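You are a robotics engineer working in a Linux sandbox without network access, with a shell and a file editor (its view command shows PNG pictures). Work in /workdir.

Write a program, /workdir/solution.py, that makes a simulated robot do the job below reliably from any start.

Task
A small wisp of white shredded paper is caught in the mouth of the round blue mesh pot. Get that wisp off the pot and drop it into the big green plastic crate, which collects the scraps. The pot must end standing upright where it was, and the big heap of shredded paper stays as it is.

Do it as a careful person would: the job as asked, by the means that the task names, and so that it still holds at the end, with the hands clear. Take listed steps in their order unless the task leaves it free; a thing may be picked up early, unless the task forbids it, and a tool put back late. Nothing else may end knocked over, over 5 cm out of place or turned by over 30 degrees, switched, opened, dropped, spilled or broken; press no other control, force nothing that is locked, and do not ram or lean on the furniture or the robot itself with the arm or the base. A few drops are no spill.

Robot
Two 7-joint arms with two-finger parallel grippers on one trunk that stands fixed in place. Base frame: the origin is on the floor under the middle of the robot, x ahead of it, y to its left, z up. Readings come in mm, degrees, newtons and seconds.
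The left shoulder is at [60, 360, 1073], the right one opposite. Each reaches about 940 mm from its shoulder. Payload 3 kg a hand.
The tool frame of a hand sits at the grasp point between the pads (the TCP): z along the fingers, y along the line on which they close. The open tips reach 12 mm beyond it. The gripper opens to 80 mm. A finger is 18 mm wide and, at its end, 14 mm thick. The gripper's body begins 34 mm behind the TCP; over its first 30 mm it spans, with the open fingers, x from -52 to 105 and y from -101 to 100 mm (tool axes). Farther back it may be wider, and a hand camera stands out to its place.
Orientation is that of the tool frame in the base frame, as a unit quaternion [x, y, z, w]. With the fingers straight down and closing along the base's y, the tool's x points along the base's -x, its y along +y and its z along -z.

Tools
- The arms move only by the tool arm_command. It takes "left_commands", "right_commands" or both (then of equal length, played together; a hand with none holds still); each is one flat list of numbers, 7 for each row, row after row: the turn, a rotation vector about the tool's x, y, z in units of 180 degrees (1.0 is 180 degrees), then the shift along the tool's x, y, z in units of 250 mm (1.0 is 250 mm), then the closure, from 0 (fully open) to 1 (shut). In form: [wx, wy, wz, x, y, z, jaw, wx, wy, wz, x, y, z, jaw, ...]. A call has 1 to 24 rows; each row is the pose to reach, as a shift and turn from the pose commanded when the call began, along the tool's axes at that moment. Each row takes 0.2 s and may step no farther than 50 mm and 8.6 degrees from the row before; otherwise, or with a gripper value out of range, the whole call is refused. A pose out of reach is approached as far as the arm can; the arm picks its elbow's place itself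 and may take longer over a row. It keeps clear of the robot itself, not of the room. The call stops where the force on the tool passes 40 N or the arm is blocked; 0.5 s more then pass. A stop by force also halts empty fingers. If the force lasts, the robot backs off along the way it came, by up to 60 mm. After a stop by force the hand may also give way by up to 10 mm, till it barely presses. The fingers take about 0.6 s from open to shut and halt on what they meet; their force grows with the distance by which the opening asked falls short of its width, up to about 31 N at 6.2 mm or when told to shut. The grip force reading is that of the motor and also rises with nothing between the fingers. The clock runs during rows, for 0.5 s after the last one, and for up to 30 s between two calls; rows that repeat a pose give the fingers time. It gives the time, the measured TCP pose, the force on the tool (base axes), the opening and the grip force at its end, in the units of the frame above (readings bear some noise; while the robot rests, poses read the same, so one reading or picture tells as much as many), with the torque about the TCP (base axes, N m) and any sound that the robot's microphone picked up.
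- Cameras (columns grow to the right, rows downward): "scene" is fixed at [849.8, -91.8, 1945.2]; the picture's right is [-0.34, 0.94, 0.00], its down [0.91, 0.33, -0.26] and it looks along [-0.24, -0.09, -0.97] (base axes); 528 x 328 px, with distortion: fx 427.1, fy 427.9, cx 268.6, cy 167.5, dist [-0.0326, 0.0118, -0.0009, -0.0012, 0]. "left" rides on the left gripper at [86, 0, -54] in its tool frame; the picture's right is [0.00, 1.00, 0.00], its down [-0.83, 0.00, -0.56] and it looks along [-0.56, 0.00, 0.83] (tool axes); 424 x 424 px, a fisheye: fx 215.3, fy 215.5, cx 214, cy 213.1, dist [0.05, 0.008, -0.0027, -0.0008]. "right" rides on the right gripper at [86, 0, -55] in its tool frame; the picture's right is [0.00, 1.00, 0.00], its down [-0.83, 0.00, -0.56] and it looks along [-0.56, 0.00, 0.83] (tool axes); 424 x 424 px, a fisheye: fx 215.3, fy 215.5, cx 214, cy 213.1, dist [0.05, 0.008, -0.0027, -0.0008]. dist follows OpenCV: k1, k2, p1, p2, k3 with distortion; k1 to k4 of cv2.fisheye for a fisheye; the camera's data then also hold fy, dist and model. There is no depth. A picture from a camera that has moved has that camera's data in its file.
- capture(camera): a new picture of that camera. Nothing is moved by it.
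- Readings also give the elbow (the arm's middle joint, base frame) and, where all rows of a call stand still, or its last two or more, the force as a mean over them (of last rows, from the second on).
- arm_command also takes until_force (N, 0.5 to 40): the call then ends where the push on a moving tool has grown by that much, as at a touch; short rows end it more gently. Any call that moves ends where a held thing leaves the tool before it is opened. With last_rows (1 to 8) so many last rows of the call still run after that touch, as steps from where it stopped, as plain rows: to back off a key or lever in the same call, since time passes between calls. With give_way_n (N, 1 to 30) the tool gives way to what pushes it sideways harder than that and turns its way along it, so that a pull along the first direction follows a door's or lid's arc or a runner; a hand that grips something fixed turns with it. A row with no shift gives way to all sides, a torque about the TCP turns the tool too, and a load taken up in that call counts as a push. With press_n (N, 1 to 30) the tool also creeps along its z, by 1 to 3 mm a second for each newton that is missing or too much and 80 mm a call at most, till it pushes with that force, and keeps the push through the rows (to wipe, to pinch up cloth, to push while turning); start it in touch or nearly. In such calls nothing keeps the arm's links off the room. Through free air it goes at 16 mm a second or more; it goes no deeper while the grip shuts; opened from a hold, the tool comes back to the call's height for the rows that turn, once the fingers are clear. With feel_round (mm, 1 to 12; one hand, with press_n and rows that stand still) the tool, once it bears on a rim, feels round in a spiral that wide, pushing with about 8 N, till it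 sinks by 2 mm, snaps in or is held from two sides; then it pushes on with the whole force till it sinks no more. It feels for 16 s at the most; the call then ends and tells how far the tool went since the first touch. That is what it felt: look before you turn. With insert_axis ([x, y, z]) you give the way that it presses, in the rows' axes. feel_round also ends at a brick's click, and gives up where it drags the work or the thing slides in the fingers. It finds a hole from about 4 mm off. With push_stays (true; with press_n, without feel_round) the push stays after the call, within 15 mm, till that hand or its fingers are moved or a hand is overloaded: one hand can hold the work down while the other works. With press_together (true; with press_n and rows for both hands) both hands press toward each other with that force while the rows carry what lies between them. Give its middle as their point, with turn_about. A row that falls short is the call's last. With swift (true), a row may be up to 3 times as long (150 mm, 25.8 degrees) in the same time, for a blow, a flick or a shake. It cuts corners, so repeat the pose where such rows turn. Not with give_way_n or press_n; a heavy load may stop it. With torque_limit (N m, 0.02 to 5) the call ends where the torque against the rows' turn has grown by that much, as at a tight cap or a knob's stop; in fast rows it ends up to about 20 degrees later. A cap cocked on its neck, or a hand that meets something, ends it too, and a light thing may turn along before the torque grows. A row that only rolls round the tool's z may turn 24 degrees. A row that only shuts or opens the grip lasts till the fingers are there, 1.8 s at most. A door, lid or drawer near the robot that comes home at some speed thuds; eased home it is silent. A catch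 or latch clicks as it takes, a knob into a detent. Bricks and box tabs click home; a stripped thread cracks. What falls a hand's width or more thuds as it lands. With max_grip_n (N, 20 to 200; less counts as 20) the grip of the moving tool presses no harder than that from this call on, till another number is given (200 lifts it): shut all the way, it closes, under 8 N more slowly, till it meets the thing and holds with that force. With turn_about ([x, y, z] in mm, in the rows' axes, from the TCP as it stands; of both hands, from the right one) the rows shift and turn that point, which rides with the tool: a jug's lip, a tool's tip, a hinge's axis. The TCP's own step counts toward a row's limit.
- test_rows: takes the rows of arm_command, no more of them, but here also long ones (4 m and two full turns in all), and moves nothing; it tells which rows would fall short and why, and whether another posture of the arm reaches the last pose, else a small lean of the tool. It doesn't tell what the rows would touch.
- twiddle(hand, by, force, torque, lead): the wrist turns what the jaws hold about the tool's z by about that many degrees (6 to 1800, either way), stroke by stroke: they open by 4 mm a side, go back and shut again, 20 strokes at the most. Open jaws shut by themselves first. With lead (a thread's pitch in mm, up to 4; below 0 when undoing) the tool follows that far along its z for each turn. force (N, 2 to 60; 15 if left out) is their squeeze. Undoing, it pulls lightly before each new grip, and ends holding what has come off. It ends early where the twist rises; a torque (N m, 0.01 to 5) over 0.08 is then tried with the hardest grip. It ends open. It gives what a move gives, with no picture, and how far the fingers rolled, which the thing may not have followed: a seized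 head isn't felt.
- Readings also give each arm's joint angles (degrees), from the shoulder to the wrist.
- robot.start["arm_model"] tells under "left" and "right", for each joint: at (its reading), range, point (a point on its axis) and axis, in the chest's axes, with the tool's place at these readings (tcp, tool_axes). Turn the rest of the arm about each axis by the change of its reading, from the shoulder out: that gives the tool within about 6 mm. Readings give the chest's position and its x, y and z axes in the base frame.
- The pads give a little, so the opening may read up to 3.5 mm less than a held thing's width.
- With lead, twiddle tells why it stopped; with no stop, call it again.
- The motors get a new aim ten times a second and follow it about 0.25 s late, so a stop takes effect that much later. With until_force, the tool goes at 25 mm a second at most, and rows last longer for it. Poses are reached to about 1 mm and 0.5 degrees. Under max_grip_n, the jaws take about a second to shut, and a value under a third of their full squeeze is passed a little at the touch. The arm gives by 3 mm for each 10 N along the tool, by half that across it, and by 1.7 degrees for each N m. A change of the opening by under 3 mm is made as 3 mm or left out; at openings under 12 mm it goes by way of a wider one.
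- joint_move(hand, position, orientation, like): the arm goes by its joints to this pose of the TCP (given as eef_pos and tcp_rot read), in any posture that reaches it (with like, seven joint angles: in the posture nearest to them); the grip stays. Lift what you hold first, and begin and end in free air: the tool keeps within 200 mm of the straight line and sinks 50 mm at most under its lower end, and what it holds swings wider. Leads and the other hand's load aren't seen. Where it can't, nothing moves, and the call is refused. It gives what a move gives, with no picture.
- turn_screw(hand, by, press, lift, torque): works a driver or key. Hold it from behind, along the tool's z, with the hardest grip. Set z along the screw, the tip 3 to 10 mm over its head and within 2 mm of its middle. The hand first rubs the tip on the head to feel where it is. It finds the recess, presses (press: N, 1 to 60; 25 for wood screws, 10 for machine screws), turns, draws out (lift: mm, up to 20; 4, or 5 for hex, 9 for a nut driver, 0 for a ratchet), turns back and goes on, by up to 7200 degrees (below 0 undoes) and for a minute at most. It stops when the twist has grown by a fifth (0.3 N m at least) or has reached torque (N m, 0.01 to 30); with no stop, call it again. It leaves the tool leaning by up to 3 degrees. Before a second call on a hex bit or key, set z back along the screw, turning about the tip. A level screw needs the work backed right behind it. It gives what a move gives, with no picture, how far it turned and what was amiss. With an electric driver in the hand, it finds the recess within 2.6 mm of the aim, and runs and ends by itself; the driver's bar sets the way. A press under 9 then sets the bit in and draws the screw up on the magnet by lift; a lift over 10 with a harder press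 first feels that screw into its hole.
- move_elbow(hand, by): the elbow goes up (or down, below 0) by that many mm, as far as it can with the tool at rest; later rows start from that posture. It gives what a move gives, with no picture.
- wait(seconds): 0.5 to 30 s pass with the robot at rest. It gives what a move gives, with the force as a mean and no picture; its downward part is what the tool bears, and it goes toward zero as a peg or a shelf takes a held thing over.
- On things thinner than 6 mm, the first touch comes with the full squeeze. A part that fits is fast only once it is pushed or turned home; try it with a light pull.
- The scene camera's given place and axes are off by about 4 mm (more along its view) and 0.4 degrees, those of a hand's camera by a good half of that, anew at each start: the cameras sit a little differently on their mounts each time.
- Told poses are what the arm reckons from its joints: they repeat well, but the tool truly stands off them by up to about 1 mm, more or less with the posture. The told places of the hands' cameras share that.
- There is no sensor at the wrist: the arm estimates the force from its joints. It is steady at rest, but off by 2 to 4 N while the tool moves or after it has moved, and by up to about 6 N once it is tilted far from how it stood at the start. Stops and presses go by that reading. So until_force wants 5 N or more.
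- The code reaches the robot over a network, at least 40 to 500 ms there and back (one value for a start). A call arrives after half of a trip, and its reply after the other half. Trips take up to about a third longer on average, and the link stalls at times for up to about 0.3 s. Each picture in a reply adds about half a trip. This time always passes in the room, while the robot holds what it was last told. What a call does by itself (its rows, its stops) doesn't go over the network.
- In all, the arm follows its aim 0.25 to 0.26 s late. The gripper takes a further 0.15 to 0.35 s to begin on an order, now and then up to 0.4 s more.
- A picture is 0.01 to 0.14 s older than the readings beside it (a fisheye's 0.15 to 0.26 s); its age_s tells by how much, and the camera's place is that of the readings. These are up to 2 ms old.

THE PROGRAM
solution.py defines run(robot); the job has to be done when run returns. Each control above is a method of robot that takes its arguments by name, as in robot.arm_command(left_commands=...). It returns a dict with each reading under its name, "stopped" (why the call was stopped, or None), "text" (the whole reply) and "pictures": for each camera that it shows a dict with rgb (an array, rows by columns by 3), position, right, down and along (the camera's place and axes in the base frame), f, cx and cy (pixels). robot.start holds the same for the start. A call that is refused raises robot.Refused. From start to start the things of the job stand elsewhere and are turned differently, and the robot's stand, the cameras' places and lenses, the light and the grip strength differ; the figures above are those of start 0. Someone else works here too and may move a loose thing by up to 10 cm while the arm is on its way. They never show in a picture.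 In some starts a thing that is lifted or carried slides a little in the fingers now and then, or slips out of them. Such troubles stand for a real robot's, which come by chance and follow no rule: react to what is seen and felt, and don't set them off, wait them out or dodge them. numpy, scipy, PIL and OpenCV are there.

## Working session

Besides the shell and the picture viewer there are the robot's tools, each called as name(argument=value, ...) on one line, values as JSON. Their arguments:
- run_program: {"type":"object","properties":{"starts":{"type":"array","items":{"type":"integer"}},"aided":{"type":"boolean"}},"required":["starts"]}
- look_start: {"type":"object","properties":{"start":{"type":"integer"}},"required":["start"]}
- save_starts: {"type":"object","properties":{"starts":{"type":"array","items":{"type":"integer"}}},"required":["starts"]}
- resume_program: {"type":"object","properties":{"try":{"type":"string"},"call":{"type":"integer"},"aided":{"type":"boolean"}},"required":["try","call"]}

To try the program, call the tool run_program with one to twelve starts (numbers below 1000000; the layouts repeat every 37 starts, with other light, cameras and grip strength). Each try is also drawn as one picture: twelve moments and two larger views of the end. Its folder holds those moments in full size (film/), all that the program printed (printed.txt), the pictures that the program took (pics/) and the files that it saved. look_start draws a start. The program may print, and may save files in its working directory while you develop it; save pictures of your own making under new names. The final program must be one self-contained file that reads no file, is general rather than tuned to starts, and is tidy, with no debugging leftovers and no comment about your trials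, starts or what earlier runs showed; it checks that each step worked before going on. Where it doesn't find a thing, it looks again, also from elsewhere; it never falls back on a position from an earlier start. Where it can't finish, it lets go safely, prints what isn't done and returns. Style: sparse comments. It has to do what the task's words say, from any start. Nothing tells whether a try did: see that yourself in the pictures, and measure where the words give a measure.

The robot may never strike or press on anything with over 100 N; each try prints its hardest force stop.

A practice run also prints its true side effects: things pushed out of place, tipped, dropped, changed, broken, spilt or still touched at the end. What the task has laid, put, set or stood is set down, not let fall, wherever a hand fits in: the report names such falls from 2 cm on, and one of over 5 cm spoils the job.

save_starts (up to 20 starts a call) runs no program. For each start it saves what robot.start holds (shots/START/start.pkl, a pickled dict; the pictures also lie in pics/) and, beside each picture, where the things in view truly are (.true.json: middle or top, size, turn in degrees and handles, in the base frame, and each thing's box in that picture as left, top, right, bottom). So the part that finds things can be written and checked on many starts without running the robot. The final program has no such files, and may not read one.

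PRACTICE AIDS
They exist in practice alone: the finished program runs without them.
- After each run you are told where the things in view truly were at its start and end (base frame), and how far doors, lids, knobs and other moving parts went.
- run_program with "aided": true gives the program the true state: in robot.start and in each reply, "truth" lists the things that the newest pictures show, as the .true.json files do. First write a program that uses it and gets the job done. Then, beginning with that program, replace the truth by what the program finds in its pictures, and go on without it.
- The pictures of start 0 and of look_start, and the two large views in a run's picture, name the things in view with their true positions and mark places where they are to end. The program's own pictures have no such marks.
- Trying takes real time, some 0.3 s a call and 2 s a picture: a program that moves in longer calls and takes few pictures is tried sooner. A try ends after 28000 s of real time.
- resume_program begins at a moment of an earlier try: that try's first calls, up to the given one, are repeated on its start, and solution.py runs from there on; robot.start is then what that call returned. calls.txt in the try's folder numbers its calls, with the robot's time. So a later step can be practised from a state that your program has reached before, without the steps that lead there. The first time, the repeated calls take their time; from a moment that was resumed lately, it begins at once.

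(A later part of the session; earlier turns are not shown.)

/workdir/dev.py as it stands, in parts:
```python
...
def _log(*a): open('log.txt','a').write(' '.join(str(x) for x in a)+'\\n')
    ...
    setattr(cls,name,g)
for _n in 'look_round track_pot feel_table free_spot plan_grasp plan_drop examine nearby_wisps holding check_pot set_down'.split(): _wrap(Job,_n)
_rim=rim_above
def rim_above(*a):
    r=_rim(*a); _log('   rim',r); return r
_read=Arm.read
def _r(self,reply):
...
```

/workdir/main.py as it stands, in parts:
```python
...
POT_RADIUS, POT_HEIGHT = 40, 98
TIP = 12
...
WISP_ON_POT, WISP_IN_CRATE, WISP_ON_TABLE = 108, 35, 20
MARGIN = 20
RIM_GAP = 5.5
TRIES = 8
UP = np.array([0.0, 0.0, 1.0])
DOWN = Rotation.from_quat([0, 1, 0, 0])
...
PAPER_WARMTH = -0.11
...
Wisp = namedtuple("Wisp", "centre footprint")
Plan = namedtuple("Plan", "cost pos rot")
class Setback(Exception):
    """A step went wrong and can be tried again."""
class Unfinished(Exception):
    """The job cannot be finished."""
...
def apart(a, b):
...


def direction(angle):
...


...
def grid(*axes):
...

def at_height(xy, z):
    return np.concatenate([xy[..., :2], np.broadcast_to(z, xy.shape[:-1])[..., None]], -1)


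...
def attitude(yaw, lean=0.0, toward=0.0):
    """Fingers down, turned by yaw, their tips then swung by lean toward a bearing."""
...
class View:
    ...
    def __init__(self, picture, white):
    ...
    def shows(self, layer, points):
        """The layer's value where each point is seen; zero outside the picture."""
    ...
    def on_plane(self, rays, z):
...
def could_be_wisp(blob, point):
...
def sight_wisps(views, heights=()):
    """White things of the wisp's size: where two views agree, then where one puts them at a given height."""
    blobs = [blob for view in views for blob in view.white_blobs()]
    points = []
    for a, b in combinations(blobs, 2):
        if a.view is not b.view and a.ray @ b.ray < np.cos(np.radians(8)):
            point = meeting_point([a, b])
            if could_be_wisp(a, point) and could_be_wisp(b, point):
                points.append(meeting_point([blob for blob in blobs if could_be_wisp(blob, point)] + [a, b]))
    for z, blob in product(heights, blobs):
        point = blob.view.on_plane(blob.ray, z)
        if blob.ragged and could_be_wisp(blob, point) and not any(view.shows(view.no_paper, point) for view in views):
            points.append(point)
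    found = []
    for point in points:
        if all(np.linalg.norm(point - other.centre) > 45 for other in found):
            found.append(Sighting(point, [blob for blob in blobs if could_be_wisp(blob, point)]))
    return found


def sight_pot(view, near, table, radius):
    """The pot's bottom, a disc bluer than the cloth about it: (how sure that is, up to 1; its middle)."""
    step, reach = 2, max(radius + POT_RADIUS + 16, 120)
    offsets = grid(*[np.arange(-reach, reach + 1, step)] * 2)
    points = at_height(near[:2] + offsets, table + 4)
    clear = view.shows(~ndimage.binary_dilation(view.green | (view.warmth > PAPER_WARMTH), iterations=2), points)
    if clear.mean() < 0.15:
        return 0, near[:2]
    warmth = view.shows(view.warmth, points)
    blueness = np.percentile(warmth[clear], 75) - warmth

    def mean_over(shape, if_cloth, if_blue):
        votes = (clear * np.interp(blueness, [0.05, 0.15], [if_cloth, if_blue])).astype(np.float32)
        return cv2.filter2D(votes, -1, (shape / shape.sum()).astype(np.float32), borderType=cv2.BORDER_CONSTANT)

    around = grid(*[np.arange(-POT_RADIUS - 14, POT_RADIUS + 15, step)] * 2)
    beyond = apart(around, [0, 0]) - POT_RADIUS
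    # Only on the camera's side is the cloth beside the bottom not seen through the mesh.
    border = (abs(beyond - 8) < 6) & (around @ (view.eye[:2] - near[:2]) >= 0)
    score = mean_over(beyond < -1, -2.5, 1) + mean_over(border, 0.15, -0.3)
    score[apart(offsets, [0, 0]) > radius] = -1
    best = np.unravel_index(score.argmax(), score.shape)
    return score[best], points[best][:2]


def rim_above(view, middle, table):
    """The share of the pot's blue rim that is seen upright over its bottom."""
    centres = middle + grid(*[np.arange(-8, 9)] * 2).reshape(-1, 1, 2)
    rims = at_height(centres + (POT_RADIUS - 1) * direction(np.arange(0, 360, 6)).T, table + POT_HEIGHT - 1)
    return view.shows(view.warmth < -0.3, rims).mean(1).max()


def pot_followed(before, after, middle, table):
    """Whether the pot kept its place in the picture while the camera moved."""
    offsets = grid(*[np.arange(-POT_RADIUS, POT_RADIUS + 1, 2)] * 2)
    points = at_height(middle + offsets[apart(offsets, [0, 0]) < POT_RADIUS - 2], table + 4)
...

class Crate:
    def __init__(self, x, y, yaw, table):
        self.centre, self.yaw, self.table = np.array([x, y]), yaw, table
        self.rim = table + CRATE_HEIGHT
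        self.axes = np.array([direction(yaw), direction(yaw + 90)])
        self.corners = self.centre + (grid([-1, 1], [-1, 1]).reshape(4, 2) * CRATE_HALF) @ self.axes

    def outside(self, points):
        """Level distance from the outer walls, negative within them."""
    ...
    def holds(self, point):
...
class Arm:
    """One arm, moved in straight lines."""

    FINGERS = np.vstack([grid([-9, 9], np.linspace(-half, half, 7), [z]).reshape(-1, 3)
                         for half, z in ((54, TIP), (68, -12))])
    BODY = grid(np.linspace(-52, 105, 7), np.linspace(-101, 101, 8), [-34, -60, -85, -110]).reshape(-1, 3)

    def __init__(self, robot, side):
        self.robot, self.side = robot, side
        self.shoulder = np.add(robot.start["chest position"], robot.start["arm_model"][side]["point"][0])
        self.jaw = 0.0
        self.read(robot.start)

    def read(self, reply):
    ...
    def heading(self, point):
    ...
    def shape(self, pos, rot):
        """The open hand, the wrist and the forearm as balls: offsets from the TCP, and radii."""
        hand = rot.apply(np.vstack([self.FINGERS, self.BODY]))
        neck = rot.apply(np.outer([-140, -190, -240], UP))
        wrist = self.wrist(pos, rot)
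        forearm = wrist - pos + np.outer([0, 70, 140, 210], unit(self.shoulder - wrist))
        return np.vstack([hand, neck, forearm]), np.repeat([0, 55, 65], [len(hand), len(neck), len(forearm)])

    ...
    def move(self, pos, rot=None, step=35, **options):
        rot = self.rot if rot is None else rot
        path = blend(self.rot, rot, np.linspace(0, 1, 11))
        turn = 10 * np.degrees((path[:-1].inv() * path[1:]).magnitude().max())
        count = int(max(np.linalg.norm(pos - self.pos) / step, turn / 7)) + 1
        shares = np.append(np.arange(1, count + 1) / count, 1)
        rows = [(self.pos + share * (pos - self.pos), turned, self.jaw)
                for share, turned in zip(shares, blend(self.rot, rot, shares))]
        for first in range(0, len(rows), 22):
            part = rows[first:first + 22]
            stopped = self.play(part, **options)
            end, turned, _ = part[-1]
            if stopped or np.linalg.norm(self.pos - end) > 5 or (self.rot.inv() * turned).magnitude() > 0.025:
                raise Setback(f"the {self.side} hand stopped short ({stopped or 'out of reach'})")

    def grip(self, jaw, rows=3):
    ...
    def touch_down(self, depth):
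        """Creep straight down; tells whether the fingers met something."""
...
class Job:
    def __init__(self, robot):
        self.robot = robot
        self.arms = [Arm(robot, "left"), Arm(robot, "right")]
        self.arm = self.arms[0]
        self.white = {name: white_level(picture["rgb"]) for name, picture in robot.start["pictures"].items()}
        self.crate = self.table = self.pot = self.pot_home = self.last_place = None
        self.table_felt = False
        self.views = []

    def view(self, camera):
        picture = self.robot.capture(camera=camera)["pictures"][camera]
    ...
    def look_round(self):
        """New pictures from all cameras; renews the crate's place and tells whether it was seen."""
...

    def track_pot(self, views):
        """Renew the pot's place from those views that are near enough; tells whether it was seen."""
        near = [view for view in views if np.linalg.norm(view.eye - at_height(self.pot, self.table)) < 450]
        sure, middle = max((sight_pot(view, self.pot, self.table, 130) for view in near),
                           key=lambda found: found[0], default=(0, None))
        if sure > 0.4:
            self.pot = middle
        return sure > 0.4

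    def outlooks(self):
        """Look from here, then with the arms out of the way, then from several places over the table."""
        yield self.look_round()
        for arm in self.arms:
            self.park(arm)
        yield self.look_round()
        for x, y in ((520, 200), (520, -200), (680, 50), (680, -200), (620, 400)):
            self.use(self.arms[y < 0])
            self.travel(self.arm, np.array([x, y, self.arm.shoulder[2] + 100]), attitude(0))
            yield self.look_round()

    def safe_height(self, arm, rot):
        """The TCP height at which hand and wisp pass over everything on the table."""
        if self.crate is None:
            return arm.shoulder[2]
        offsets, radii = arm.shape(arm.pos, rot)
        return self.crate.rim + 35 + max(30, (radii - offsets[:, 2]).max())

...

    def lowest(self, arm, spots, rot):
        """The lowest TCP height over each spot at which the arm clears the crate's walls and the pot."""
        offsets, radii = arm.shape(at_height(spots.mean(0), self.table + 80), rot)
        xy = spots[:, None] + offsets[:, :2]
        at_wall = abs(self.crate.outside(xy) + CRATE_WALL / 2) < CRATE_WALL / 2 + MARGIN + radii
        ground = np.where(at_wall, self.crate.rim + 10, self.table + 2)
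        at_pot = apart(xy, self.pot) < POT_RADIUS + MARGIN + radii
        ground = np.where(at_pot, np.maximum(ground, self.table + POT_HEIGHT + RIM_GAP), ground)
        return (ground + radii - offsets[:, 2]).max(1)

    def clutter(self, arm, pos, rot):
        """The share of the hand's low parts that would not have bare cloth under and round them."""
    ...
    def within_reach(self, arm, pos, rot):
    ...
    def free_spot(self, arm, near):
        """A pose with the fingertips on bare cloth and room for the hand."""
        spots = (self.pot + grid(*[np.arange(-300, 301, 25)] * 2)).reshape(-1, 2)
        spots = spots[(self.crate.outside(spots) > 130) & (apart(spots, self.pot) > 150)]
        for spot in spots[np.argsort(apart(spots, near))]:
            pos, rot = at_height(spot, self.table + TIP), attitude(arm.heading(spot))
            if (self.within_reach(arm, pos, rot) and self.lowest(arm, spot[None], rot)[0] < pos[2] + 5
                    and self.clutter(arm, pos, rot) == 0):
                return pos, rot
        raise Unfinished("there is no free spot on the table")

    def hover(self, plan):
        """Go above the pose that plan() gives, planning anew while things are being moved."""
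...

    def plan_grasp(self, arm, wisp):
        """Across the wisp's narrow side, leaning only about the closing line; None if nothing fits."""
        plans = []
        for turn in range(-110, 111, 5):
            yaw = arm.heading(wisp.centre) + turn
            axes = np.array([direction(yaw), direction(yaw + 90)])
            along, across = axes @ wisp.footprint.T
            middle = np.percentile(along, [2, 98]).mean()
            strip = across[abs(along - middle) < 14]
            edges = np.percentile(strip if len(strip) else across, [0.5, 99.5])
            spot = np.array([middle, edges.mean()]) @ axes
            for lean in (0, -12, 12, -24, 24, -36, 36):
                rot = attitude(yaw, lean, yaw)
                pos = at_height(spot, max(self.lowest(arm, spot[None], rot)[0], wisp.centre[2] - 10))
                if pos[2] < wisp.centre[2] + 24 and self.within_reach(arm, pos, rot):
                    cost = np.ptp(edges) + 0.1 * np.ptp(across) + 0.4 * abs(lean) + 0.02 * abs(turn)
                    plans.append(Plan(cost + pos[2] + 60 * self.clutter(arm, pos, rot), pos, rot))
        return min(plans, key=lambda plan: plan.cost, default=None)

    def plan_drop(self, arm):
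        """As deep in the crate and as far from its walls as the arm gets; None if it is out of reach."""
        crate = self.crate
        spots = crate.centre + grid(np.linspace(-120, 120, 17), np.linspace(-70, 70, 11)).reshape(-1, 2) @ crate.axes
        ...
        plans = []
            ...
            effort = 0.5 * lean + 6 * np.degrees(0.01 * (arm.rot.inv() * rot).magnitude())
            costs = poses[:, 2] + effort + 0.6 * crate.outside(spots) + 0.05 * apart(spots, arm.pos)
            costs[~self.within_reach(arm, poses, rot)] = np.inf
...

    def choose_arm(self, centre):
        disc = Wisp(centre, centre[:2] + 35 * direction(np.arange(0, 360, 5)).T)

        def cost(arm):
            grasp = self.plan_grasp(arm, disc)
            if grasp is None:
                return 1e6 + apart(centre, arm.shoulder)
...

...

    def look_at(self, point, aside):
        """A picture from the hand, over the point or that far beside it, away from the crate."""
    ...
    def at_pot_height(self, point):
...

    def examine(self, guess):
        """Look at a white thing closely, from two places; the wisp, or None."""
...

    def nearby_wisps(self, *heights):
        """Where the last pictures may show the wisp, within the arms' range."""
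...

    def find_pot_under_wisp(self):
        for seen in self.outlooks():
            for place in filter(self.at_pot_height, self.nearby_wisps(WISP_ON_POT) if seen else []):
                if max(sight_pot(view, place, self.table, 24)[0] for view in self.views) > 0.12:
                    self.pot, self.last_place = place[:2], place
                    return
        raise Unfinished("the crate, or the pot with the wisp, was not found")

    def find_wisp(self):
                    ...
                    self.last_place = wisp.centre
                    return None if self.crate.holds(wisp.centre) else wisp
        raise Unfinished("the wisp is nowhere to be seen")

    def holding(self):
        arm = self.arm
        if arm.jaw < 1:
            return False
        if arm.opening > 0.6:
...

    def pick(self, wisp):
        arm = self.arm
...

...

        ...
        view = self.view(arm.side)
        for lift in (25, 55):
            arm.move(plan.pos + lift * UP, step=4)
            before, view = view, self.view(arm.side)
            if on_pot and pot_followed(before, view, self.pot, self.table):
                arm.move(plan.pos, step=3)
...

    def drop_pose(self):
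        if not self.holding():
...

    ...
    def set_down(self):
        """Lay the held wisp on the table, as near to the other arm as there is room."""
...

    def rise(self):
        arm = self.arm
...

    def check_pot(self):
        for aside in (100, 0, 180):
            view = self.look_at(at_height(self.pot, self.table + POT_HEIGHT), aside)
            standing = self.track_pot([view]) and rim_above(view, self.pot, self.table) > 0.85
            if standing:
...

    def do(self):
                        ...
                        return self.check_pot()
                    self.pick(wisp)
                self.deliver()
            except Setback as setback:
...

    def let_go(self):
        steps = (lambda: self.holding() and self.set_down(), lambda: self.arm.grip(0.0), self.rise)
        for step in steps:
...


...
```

```bash
cd /workdir && python - <<'EOF'
s=open('main.py').read()
def rep(a,b,n=1):
    global s
    assert s.count(a)==n,(s.count(a),a)
    s=s.replace(a,b)
def between(a,b,new):
    global s
    i=s.index(a); j=s.index(b,i); s=s[:i]+new+s[j:]

rep('''RIM_GAP = 5.5
''','''RIM_GAP = 5.5
WISP_HANGS = 70
''')
rep('''def at_height(xy, z):''','''def square(half, step=1):
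    return grid(*[np.arange(-half, half + 1, step)] * 2)


def disc(radius):
    points = square(radius, 2)
    return points[apart(points, [0, 0]) < radius]


def at_height(xy, z):''')

rep('''    for z, blob in product(heights, blobs):
        point = blob.view.on_plane(blob.ray, z)
        if blob.ragged and could_be_wisp(blob, point) and not any(view.shows(view.no_paper, point) for view in views):
''','''    unpaired = [blob for blob in blobs if blob.ragged and not any(could_be_wisp(blob, point) for point in points)]
    for z, blob in product(heights, unpaired):
        point = blob.view.on_plane(blob.ray, z)
        if could_be_wisp(blob, point) and not any(view.shows(view.no_paper, point) for view in views):
''')

between('def sight_pot(','class Crate:','''def sight_pot(view, near, table, radius):
    """Where the pot's blue rim is seen upright over its blue bottom: (how sure that is, up to 2; the middle)."""
    spots = near[:2] + square(max(radius + POT_RADIUS + 16, 120))
    planes = np.array([at_height(spots, table + z) for z in (4, POT_HEIGHT - 1)])
    clear = view.shows(~ndimage.binary_dilation(view.green | (view.warmth > PAPER_WARMTH), iterations=2), planes)
    if clear[0].mean() < 0.15:
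        return 0, near[:2]
    warmth = view.shows(view.warmth, planes)
    bottom, rim = zip(clear, np.percentile(warmth[0][clear[0]], 75) - warmth)

    def vote(plane, shape, if_cloth, if_blue):
        seen, blueness = plane
        votes = seen * np.interp(blueness, [0.05, 0.15], [if_cloth, if_blue])
        return cv2.filter2D(votes, -1, shape / shape.sum(), borderType=cv2.BORDER_CONSTANT)

    around = square(POT_RADIUS + 14)
    beyond = apart(around, [0, 0]) - POT_RADIUS
    # Only on the camera's side is the cloth beside the bottom not seen through the mesh.
    border = (abs(beyond - 8) < 6) & (around @ (view.eye[:2] - near[:2]) >= 0)
    score = (vote(bottom, beyond < -1, -2.5, 1) + vote(bottom, border, 0.15, -0.3)
             + vote(rim, abs(beyond + 1.2) < 1, -2.5, 1) + vote(rim, abs(beyond - 4.5) < 1.5, 0.5, -0.5))
    score[apart(spots, near) > radius] = -np.inf
    best = np.unravel_index(score.argmax(), score.shape)
    return score[best], spots[best]


def pot_followed(before, after, middle, table):
    """Whether the pot kept its place in the picture while the camera moved."""
    points = at_height(middle + disc(POT_RADIUS - 2), table + 4)
    points = points[before.shows(before.warmth < PAPER_WARMTH, points)]
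    patches = before.shows(before.light, points), after.shows(after.light, points + after.eye - before.eye)
    return len(points) > 300 and np.corrcoef(*patches)[0, 1] > 0.65


''')

between('    FINGERS = np.vstack','    def __init__(self, robot, side)','''    # Fingers, body and camera mount, as points in the tool frame.
    HAND = np.vstack([grid(*axes).reshape(-1, 3) for axes in (
        ([-9, 9], np.linspace(-54, 54, 7), [TIP]),
        ([-11, 11], np.linspace(-68, 68, 7), [-12]),
        ([-24, 24], np.linspace(-101, 101, 11), [-34]),
        ([-33, 33], np.linspace(-101, 101, 11), [-60, -85, -110, -150]),
        ([-52, 55, 72, 90, 108], [-20, 0, 20], [-42, -65, -88]))])

''')
rep('hand = rot.apply(np.vstack([self.FINGERS, self.BODY]))','hand = rot.apply(self.HAND)')
rep('''raise Setback(f"the {self.side} hand stopped short ({stopped or 'out of reach'})")''',
    '''raise Setback(f"the {self.side} hand " + (stopped or "fell short").split(";")[0])''')
rep('''        self.views = []
''','''        self.views = []
        self.tried = []
''')
between('    def track_pot(','    def outlooks','''    def track_pot(self, views, at_least=0.95):
        """Renew the pot's place from those views that are near enough; tells whether it was seen."""
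        near = [view for view in views if np.linalg.norm(view.eye - at_height(self.pot, self.table)) < 450]
        sure, middle = max((sight_pot(view, self.pot, self.table, 130) for view in near),
                           key=lambda found: found[0], default=(0, None))
        if sure > at_least:
            self.pot = middle
        return sure > at_least

''')
rep('max(30, (radii - offsets[:, 2]).max())','max(WISP_HANGS, (radii - offsets[:, 2]).max())')
rep('def lowest(self, arm, spots, rot):','def lowest(self, arm, spots, rot, margin=MARGIN):')
rep('CRATE_WALL / 2 + MARGIN + radii','CRATE_WALL / 2 + margin + radii')
rep('POT_RADIUS + MARGIN + radii','POT_RADIUS + margin + radii')
rep('(self.pot + grid(*[np.arange(-300, 301, 25)] * 2)).reshape(-1, 2)','self.pot + square(300, 25).reshape(-1, 2)')

between('    def plan_grasp(','    def plan_drop','''    def repeats(self, centre, rot):
        """How often the hand, turned about like this, has already gone for the wisp in this place."""
        return sum(apart(centre, place) < 15 and (rot * turned.inv()).magnitude() < 0.6 for place, turned in self.tried)

    def plan_grasp(self, arm, wisp):
        """Across the wisp's narrow side, leaning only about the closing line; None if nothing fits."""
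        slides, margins = grid([0, -11, 11, -22, 22], [MARGIN, MARGIN / 2]).reshape(-1, 2).T
        plans = []
        for turn in range(-110, 111, 5):
            yaw = arm.heading(wisp.centre) + turn
            axes = np.array([direction(yaw), direction(yaw + 90)])
            along, across = axes @ wisp.footprint.T
            middle = np.percentile(along, [2, 98]).mean()
            strip = across[abs(along - middle) < 14]
            edges = np.percentile(strip if len(strip) else across, [0.5, 99.5])
            spots = np.outer(middle + slides, axes[0]) + edges.mean() * axes[1]
            for lean in (0, -12, 12, -24, 24, -36, 36):
                rot = attitude(yaw, lean, yaw)
                poses = at_height(spots, np.maximum(self.lowest(arm, spots, rot, margins[:, None]), wisp.centre[2] - 10))
                effort = np.ptp(edges) + 0.1 * np.ptp(across) + 0.4 * abs(lean) + 0.02 * abs(turn)
                costs = poses[:, 2] + effort + abs(slides) + 2 * (MARGIN - margins)
                costs[(poses[:, 2] > wisp.centre[2] + 24) | ~self.within_reach(arm, poses, rot)] = np.inf
                if np.isfinite(costs.min()):
                    pos = poses[costs.argmin()]
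                    doubt = 60 * self.clutter(arm, pos, rot) + 20 * self.repeats(wisp.centre, rot)
                    plans.append(Plan(costs.min() + doubt, pos, rot))
        return min(plans, key=lambda plan: plan.cost, default=None)

    def plan_reach_in(self, arm):
        """Straight over the pot's mouth; None if the hand has no room there."""
        pos = at_height(self.pot, self.table + POT_HEIGHT + 25)
        plans = []
        for turn in range(-110, 111, 5):
            rot = attitude(arm.heading(pos) + turn)
            if self.lowest(arm, pos[None, :2], rot)[0] < pos[2] and self.within_reach(arm, pos, rot):
                plans.append(Plan(self.repeats(pos, rot) + (rot * arm.rot.inv()).magnitude() / 10, pos, rot))
        return min(plans, key=lambda plan: plan.cost, default=None)

''')
rep('''        disc = Wisp(centre, centre[:2] + 35 * direction(np.arange(0, 360, 5)).T)

        def cost(arm):
            grasp = self.plan_grasp(arm, disc)
''','''        def cost(arm):
            grasp = self.plan_grasp(arm, Wisp(centre, centre[:2] + disc(35)))
''')

between('    def examine(','    def nearby_wisps','''    def in_pot(self, point):
        return apart(point, self.pot) < POT_RADIUS - 10 and point[2] < self.table + POT_HEIGHT - 20

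    def examine(self, guess):
        """Look at a white thing closely, from two places; the wisp, or None."""
        views = [self.look_at(guess, aside) for aside in (0, 100)]
        self.look_round()
        self.views += views
        pot_seen = self.track_pot(views)
        for centre, blobs in sorted(sight_wisps(views), key=lambda found: apart(found.centre, guess)):
            if apart(centre, guess) < 130 and blobs[0].ragged and centre[2] > self.table - 10:
                if self.at_pot_height(centre) and not pot_seen:
                    self.pot = centre[:2]
                return Wisp(centre, blobs[0].view.on_plane(blobs[0].rays, centre[2])[:, :2])
        return None

    def look_into_pot(self):
        """The wisp if it has sunk into the pot, else None."""
        view = self.look_at(at_height(self.pot, self.table + POT_HEIGHT), 0)
        pot_seen = self.track_pot([view], 0.7)
        inside = at_height(self.pot + disc(POT_RADIUS - 10), self.table + POT_HEIGHT / 2)
        return Wisp(inside.mean(0), inside[:, :2]) if pot_seen and view.shows(view.pale, inside).mean() > 0.15 else None

''')
rep('''                    return None if self.crate.holds(wisp.centre) else wisp
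        raise Unfinished("the wisp is nowhere to be seen")
''','''                    return None if self.crate.holds(wisp.centre) else wisp
            if self.tried:
                self.choose_arm(at_height(self.pot, self.table + WISP_ON_POT))
                if wisp := self.look_into_pot():
                    return wisp
        raise Unfinished("the wisp is neither seen in the crate nor found elsewhere")
''')

between('    def pick(','    def drop_pose','''    def approach(self, planner):
        """Go above the pose that planner() gives for taking the wisp, and note the attempt."""
        def pose():
            plan = planner()
            if plan is None:
                raise Setback("the hand has no room to take the wisp")
            return plan.pos, plan.rot

        pos = self.hover(pose)
        self.tried.append((pos, self.arm.rot))
        return pos

    def pick(self, wisp):
        arm = self.arm
        pos = self.approach(lambda: self.plan_grasp(arm, wisp))
        arm.move(at_height(pos, max(pos[2] + 55, self.crate.rim)), step=15)
        view = self.view(arm.side)
        around = at_height(wisp.centre[:2] + disc(60), wisp.centre[2])
        paper = around[view.shows(view.pale, around)]
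        if len(paper) < 150 or apart(paper.mean(0), wisp.footprint.mean(0)) > 12:
            raise Setback("the wisp is not seen where it was")
        if self.pot_home is None:
            self.pot_home = self.pot
        arm.move(pos, step=5, until_force=8)
        arm.grip(0.25)
        if arm.opening > 70:
            arm.grip(0.0)
            raise Setback("the fingers met something firm")
        self.pinch_and_lift(slack=0.0)

    def fish_out(self):
        """Take the wisp from inside the pot, the fingers open only as far as its mouth allows."""
        arm = self.arm
        self.look_into_pot()
        pos = self.approach(lambda: self.plan_reach_in(arm))
        arm.grip(0.65)
        arm.move(pos, step=15)
        arm.touch_down(45)
        self.pinch_and_lift(slack=0.65)

    def pinch_and_lift(self, slack):
        """Lift in stages, and let go again if the pot comes along."""
        arm = self.arm
        start = arm.pos
        arm.grip(1.0, rows=5)
        view = self.view(arm.side)
        for lift in (25, 55) if apart(start, self.pot) < POT_RADIUS + MARGIN else ():
            arm.move(start + lift * UP, step=4)
            before, view = view, self.view(arm.side)
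            if pot_followed(before, view, self.pot, self.table):
                arm.move(start, step=3)
                arm.grip(slack)
                raise Setback("the pot came along with the wisp")
        self.rise(step=8)
        if not self.holding():
            raise Setback("the fingers came up empty")

''')
between('    def rise(','    def check_pot','''    def rise(self, step=20):
        arm = self.arm
        safe = self.safe_height(arm, arm.rot)
        if arm.pos[2] < safe - 5:
            arm.move(at_height(arm.pos, safe), step=step)

''')
rep('standing = self.track_pot([view]) and rim_above(view, self.pot, self.table) > 0.85','standing = self.track_pot([view], 1.35)')
rep('''                    self.pick(wisp)
''','''                    if self.in_pot(wisp.centre):
                        self.fish_out()
                    else:
                        self.pick(wisp)
''')
rep('steps = (lambda: self.holding() and self.set_down(),','steps = (self.rise, lambda: self.holding() and self.set_down(),')
open('main.py','w').write(s)
EOF
cat t10.py; cat t24.py; python -c "import main"
```

```text
import time,sys,glob
from data import load,runs,shot
import numpy as np, solution as S
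np.set_printoptions(precision=2,suppress=True,linewidth=220)
A=[]
for s in sorted(int(d.split('/')[1]) for d in glob.glob('shots/*')):
    d,T=shot(s); vs=[S.View(d['pictures'][c],S.white_level(d['pictures'][c]['rgb'])) for c in('scene','left','right')]
    t0=time.time(); c=S.sight_crate(vs)
    if c is None: print(s,'NO CRATE'); continue
    t=T['del']; f=S.sight_wisps(vs,[c.table+S.WISP_ON_POT]); w=np.array(T['wis']['centre'])
    out=[]
    for x in f:
        if abs(x.centre[2]-c.table-S.WISP_ON_POT)<40:
            sc=[S.sight_pot(v,x.centre,c.table,24)[0] for v in vs]
            out.append((np.linalg.norm(x.centre-w)<45,x.centre,len(x.blobs),np.array(sc),[b.ragged for b in x.blobs]))
    g=[o for o in out if o[0]]
    A.append([*(c.centre-t['centre'][:2]),(c.yaw-t['yaw']+90)%180-90,c.table-760,*(g[0][1]-w if g else [np.nan]*3),g[0][3].max() if g else np.nan,time.time()-t0])
    if not g or g[0][3].max()<0.35 or g[0][2]<2: print(s,'weak',g)
    for o in out:
        if not o[0] and o[3].max()>0.15: print(s,'false',o[1:])
A=np.array(A); print(np.nanmean(A,0),np.nanstd(A,0),np.nanmin(A,0),np.nanmax(A,0),sep='\n')
from data import *
import main as S, types
from main import *
np.set_printoptions(precision=0,suppress=True,linewidth=220)
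V=views('runs/012_start101'); top=[v for v in V if v.name=='022_left'][0]; c0=np.array(truth('runs/012_start101')['wis']['centre'])
b=min(top.white_blobs(),key=lambda b:apart(top.on_plane(b.ray,875),c0)); FP=top.on_plane(b.rays,875)[:,:2]-c0[:2]
def ang(r): 
    f=r.apply(UP); return f'yaw {bearing(-r.apply([1,0,0])):5.0f} lean {np.degrees(np.arccos(-f[2])):3.0f}'
for s in range(37):
    d,T=shot(s); job=Job(types.SimpleNamespace(start=d)); t=T['del']; c=np.array(T['wis']['centre'],float)
    job.views=[View(p,job.white[k]) for k,p in d['pictures'].items()]
    job.table=760.; job.crate=Crate(*t['centre'][:2],t['yaw'],760.); job.pot=c[:2]; arm=job.arms[0]
    w=Wisp(c+[0,0,10],FP+c[:2]); g=job.plan_grasp(arm,w); gr=job.plan_grasp(job.arms[1],w); arm.rot=g.rot; arm.pos=g.pos; p=job.plan_drop(arm); f=job.free_spot(arm,job.pot)[0]
    print(f'{s:2d} gap {job.crate.outside(c):4.0f} grasp',g.pos-c,ang(g.rot),'| R',ang(gr.rot) if gr else None,'| drop z %.0f in %.0f'%(p.pos[2],-job.crate.outside(p.pos)),ang(p.rot),'| touch',f[:2]-c[:2])
```

```bash
cd /workdir && python - <<'EOF'
s=open('main.py').read()
def rep(a,b,n=1):
    global s
    assert s.count(a)==n,(s.count(a),a)
    s=s.replace(a,b)
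rep('def approach(self, planner):','def approach(self, centre, planner):')
rep('self.tried.append((pos, self.arm.rot))','self.tried.append((centre, self.arm.rot))')
rep('self.approach(lambda: self.plan_grasp(arm, wisp))','self.approach(wisp.centre, lambda: self.plan_grasp(arm, wisp))')
rep('self.approach(lambda: self.plan_reach_in(arm))','self.approach(self.pot, lambda: self.plan_reach_in(arm))')
rep('''        for lift in (25, 55) if apart(start, self.pot) < POT_RADIUS + MARGIN else ():
            arm.move(start + lift * UP, step=4)
            before, view = view, self.view(arm.side)
            if pot_followed(''','''        for lift in (25, 55):
            arm.move(start + lift * UP, step=4)
            before, view = view, self.view(arm.side)
            if apart(start, self.pot) < POT_RADIUS + MARGIN and pot_followed(''')
open('main.py','w').write(s)
EOF
cp main.py solution.py; sed -i 's/o\[3\].max()>0.15/o[3].max()>0.1/' t10.py; (time python t10.py) 2>&1 | cut -c1-200 | tail -70
```

```text
7 false (array([1164.62,  470.03,  863.46]), 1, array([0.  , 0.63, 0.  ]), [True])
21 false (array([1167.15,  416.2 ,  860.58]), 1, array([0.87, 0.99, 0.  ]), [True])
22 weak [(np.True_, array([674.42, 202.03, 878.49]), 3, array([0.08, 0.3 , 0.32]), [True, True, True])]
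25 weak [(np.True_, array([680.56, 161.13, 880.84]), 3, array([0.17, 0.22, 0.35]), [True, True, False])]
34 false (array([1136.82,  465.  ,  863.8 ]), 1, array([0.98, 0.  , 0.  ]), [True])
5005 false (array([833.69, 209.46, 864.42]), 1, array([0.13, 0.14, 0.08]), [True])
5008 false (array([1092.93, -479.49,  861.3 ]), 1, array([-0.04,  0.  ,  0.11]), [True])
5026 false (array([1163.27,  439.7 ,  864.02]), 1, array([1.13, 0.46, 0.  ]), [True])
5032 false (array([1202.8 ,  423.47,  857.92]), 1, array([0.78, 0.73, 0.  ]), [True])
5037 weak [(np.True_, array([675.76, 159.47, 877.07]), 3, array([0.28, 0.25, 0.2 ]), [True, True, True])]
5037 false (array([888.8 , 194.31, 861.88]), 1, array([0.07, 0.16, 0.05]), [True])
5041 false (array([1190.1 ,  411.99,  861.12]), 1, array([0.71, 0.96, 0.  ]), [True])
5048 false (array([1231.76,  413.66,  863.48]), 1, array([0.75, 0.86, 0.  ]), [True])
5051 false (array([1145.23,  365.65,  863.66]), 1, array([0. , 0.5, 0. ]), [True])
5058 false (array([1174.9 ,  410.03,  864.37]), 1, array([0. , 0.6, 0. ]), [True])
[ 0.39 -3.03 -0.22 -5.73 -3.55 -3.37  5.95  0.97  1.24]
[2.11 2.15 0.45 2.36 4.71 2.91 9.28 0.23 0.2 ]
[ -4.88  -7.4   -1.65 -11.74 -16.4   -9.23 -34.53   0.28   0.91]
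[ 5.81  2.72  0.9   3.41 12.63  4.75 37.33  1.27  2.08]

real	2m17.399s
user	2m48.464s
sys	0m6.254s
```

```bash
cd /workdir && time python t24.py
```

```text
 0 gap  198 grasp [-5. -3. 10.] yaw  -103 lean   0 | R yaw    80 lean  12 | drop z 903 in 150 yaw   -21 lean  40 | touch [100. 125.]
 1 gap  174 grasp [-1. -3. 10.] yaw   -92 lean   0 | R yaw    77 lean  12 | drop z 874 in 136 yaw   -62 lean  30 | touch [ 75. 150.]
 2 gap  266 grasp [-3. -3. 10.] yaw   -99 lean   0 | R yaw    77 lean   0 | drop z 923 in 136 yaw  -111 lean  40 | touch [100. 125.]
 3 gap  166 grasp [-4. -3. 10.] yaw  -100 lean   0 | R yaw    80 lean  24 | drop z 930 in 80 yaw   -59 lean  20 | touch [ 75. 150.]
 4 gap  106 grasp [-3. -3. 10.] yaw   -99 lean   0 | R yaw   -12 lean  36 | drop z 810 in 150 yaw   -92 lean   0 | touch [100. 125.]
 5 gap  154 grasp [-1. -2. 10.] yaw   -88 lean   0 | R yaw    80 lean  12 | drop z 841 in 150 yaw  -144 lean  20 | touch [100. 125.]
 6 gap  213 grasp [-5. -3. 10.] yaw  -103 lean   0 | R yaw    80 lean  12 | drop z 816 in 140 yaw  -146 lean  10 | touch [100. 125.]
 7 gap  301 grasp [-4. -3. 10.] yaw  -100 lean   0 | R yaw    80 lean  12 | drop z 841 in 150 yaw   -62 lean  20 | touch [  25. -150.]
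 8 gap  123 grasp [-3. -3. 10.] yaw   -99 lean   0 | R yaw   -12 lean  36 | drop z 810 in 150 yaw   -97 lean nan | touch [100. 125.]
 9 gap  142 grasp [-5. -3. 10.] yaw  -103 lean   0 | R yaw    80 lean  12 | drop z 870 in 150 yaw   -75 lean  30 | touch [100. 125.]
10 gap  190 grasp [-3. -3. 10.] yaw   -99 lean   0 | R yaw    77 lean nan | drop z 816 in 150 yaw  -135 lean  10 | touch [100. 125.]
11 gap  334 grasp [-3. -3. 10.] yaw   -99 lean   0 | R yaw    77 lean nan | drop z 915 in 136 yaw   -48 lean  40 | touch [  25. -150.]
12 gap  159 grasp [-1. -2. 10.] yaw   -88 lean   0 | R yaw    80 lean  12 | drop z 909 in 150 yaw   -90 lean  30 | touch [100. 125.]
13 gap  144 grasp [-4. -3. 10.] yaw  -102 lean   0 | R yaw    73 lean  24 | drop z 841 in 136 yaw  -112 lean  20 | touch [ 75. 150.]
14 gap  120 grasp [-4. -3. 10.] yaw  -102 lean   0 | R yaw     8 lean  24 | drop z 841 in 136 yaw   -97 lean  20 | touch [ 75. 150.]
15 gap  263 grasp [-1. -2. 10.] yaw   -88 lean   0 | R yaw    80 lean  12 | drop z 874 in 136 yaw   -66 lean  30 | touch [100. 125.]
16 gap  319 grasp [-4. -3. 10.] yaw  -102 lean   0 | R yaw    73 lean  24 | drop z 932 in 80 yaw   -29 lean  20 | touch [ 75. 150.]
17 gap  188 grasp [-1. -2. 10.] yaw   -88 lean   0 | R yaw    80 lean  12 | drop z 870 in 150 yaw   -94 lean  30 | touch [100. 125.]
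18 gap  203 grasp [-4. -3. 10.] yaw  -102 lean   0 | R yaw    73 lean  24 | drop z 913 in 122 yaw  -140 lean  40 | touch [ 75. 150.]
19 gap  105 grasp [-3. -3. 10.] yaw   -99 lean   0 | R yaw    80 lean  12 | drop z 841 in 150 yaw  -144 lean  20 | touch [ 75. 150.]
20 gap   90 grasp [-1. -2. 10.] yaw   -89 lean   0 | R yaw   -63 lean  12 | drop z 810 in 150 yaw   -86 lean   0 | touch [100. 125.]
21 gap  118 grasp [-5. -3. 10.] yaw  -103 lean   0 | R yaw    80 lean  12 | drop z 903 in 122 yaw   -77 lean  40 | touch [100. 125.]
22 gap  102 grasp [-3. -3. 10.] yaw   -99 lean   0 | R yaw    38 lean  24 | drop z 810 in 150 yaw   -95 lean   0 | touch [100. 125.]
23 gap  245 grasp [-4. -3. 10.] yaw  -100 lean   0 | R yaw    80 lean  12 | drop z 816 in 150 yaw  -104 lean  10 | touch [100. 125.]
24 gap  186 grasp [-5. -3. 10.] yaw  -103 lean nan | R yaw    80 lean  12 | drop z 841 in 136 yaw  -102 lean  20 | touch [100. 125.]
25 gap   81 grasp [-5. -3. 10.] yaw  -103 lean   0 | R yaw   -30 lean  36 | drop z 810 in 140 yaw  -110 lean   0 | touch [100. 125.]
26 gap  181 grasp [-1. -2. 10.] yaw   -88 lean   0 | R yaw    80 lean  12 | drop z 907 in 136 yaw   -82 lean  40 | touch [100. 125.]
27 gap  116 grasp [-3. -3. 10.] yaw   -99 lean   0 | R yaw   -17 lean  36 | drop z 810 in 150 yaw   -97 lean nan | touch [ 75. 150.]
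28 gap  138 grasp [-3. -3. 10.] yaw   -99 lean   0 | R yaw    77 lean   0 | drop z 810 in 150 yaw  -100 lean nan | touch [100. 125.]
29 gap  198 grasp [-3. -3. 10.] yaw   -99 lean   0 | R yaw    78 lean  24 | drop z 810 in 136 yaw  -113 lean   0 | touch [100. 125.]
30 gap   68 grasp [ 1.  3. 10.] yaw   -67 lean   0 | R yaw   -23 lean   0 | drop z 916 in 150 yaw   -73 lean  30 | touch [ 75. 150.]
31 gap  291 grasp [-4. -3. 10.] yaw  -100 lean nan | R yaw    80 lean  12 | drop z 841 in 150 yaw  -132 lean  20 | touch [  25. -150.]
32 gap  334 grasp [-3. -3. 10.] yaw   -99 lean   0 | R yaw    77 lean nan | drop z 913 in 122 yaw  -150 lean  40 | touch [  25. -150.]
33 gap  137 grasp [-5. -3. 10.] yaw  -103 lean   0 | R yaw     5 lean  36 | drop z 810 in 136 yaw  -137 lean   0 | touch [100. 125.]
34 gap  239 grasp [-4. -3. 10.] yaw  -100 lean   0 | R yaw    80 lean  12 | drop z 816 in 150 yaw  -103 lean  10 | touch [100. 125.]
35 gap  166 grasp [-4. -3. 10.] yaw  -102 lean   0 | R yaw    73 lean  24 | drop z 930 in 80 yaw   -56 lean  20 | touch [ 75. 150.]
36 gap  153 grasp [-4. -3. 10.] yaw  -100 lean nan | R yaw    80 lean  12 | drop z 810 in 150 yaw   -99 lean   0 | touch [100. 125.]/workdir/t24.py:8: RuntimeWarning: invalid value encountered in arccos
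  f=r.apply(UP); return f'yaw {bearing(-r.apply([1,0,0])):5.0f} lean {np.degrees(np.arccos(-f[2])):3.0f}'

real	1m11.427s
user	1m10.849s
sys	0m0.596s
```

```bash
cd /workdir && python - <<'EOF'
s=open('main.py').read()
def rep(a,b,n=1):
    global s
    assert s.count(a)==n,(s.count(a),a)
    s=s.replace(a,b)
rep('''            for place in filter(self.at_pot_height, self.nearby_wisps(WISP_ON_POT) if seen else []):
                if max(sight_pot(view, place, self.table, 24)[0] for view in self.views) > 0.12:
                    self.pot, self.last_place = place[:2], place
                    return
        raise Unfinished("the crate, or the pot with the wisp, was not found")
''','''            places = filter(self.at_pot_height, self.nearby_wisps(WISP_ON_POT) if seen else [])
            scores = [(sight_pot(view, place, self.table, 24)[0], place) for place in places for view in self.views]
            sure, place = max(scores, key=lambda found: found[0], default=(0, None))
            if sure > 0.25:
                self.pot, self.last_place = place[:2], place
                return
        raise Unfinished("the wisp was not moved: the crate, or the pot with the wisp, was not found")
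''')
rep('0.6 * crate.outside(spots)','0.9 * crate.outside(spots)')
open('main.py','w').write(s)
EOF
cp main.py solution.py; python t24.py 2>/dev/null | sed 's/.*| drop/drop/' | cut -d'|' -f1 | paste - - ; sed -i "s/'look_round track_pot feel_table free_spot plan_grasp plan_drop examine nearby_wisps holding check_pot set_down'/'look_round track_pot feel_table free_spot plan_grasp plan_reach_in look_into_pot fish_out plan_drop examine nearby_wisps holding check_pot set_down'/" dev.py && python - <<'EOF'
s=open('/workdir/dev.py').read()
s=s.replace('''_rim=rim_above
def rim_above(*a):
    r=_rim(*a); _log('   rim',r); return r
''','''_sp=sight_pot
def sight_pot(*a):
    r=_sp(*a); _log('      sight_pot %.2f'%r[0],r[1]); return r
''')
open('/workdir/dev.py','w').write(s)
EOF
python dev.py x2.py && python -c "import solution"
```

```text
drop z 903 in 150 yaw   -21 lean  40 	drop z 874 in 136 yaw   -62 lean  30 
drop z 923 in 136 yaw  -111 lean  40 	drop z 955 in 122 yaw   -96 lean  40 
drop z 810 in 150 yaw   -92 lean   0 	drop z 841 in 150 yaw  -144 lean  20 
drop z 816 in 140 yaw  -146 lean  10 	drop z 841 in 150 yaw   -62 lean  20 
drop z 810 in 150 yaw   -97 lean nan 	drop z 870 in 150 yaw   -75 lean  30 
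drop z 816 in 150 yaw  -135 lean  10 	drop z 915 in 136 yaw   -48 lean  40 
drop z 909 in 150 yaw   -90 lean  30 	drop z 841 in 136 yaw  -112 lean  20 
drop z 841 in 136 yaw   -97 lean  20 	drop z 874 in 136 yaw   -66 lean  30 
drop z 962 in 140 yaw   -87 lean  50 	drop z 870 in 150 yaw   -94 lean  30 
drop z 936 in 150 yaw  -104 lean  40 	drop z 841 in 150 yaw  -144 lean  20 
drop z 810 in 150 yaw   -86 lean   0 	drop z 929 in 150 yaw     9 lean  30 
drop z 810 in 150 yaw   -95 lean   0 	drop z 816 in 150 yaw  -104 lean  10 
drop z 841 in 136 yaw  -102 lean  20 	drop z 810 in 140 yaw  -110 lean   0 
drop z 907 in 136 yaw   -82 lean  40 	drop z 810 in 150 yaw   -97 lean nan 
drop z 810 in 150 yaw  -100 lean nan 	drop z 816 in 150 yaw  -113 lean  10 
drop z 916 in 150 yaw   -73 lean  30 	drop z 841 in 150 yaw  -132 lean  20 
drop z 936 in 150 yaw  -115 lean  40 	drop z 816 in 150 yaw  -122 lean  10 
drop z 816 in 150 yaw  -103 lean  10 	drop z 958 in 150 yaw   -97 lean  50 
drop z 810 in 150 yaw   -99 lean   0 	
```

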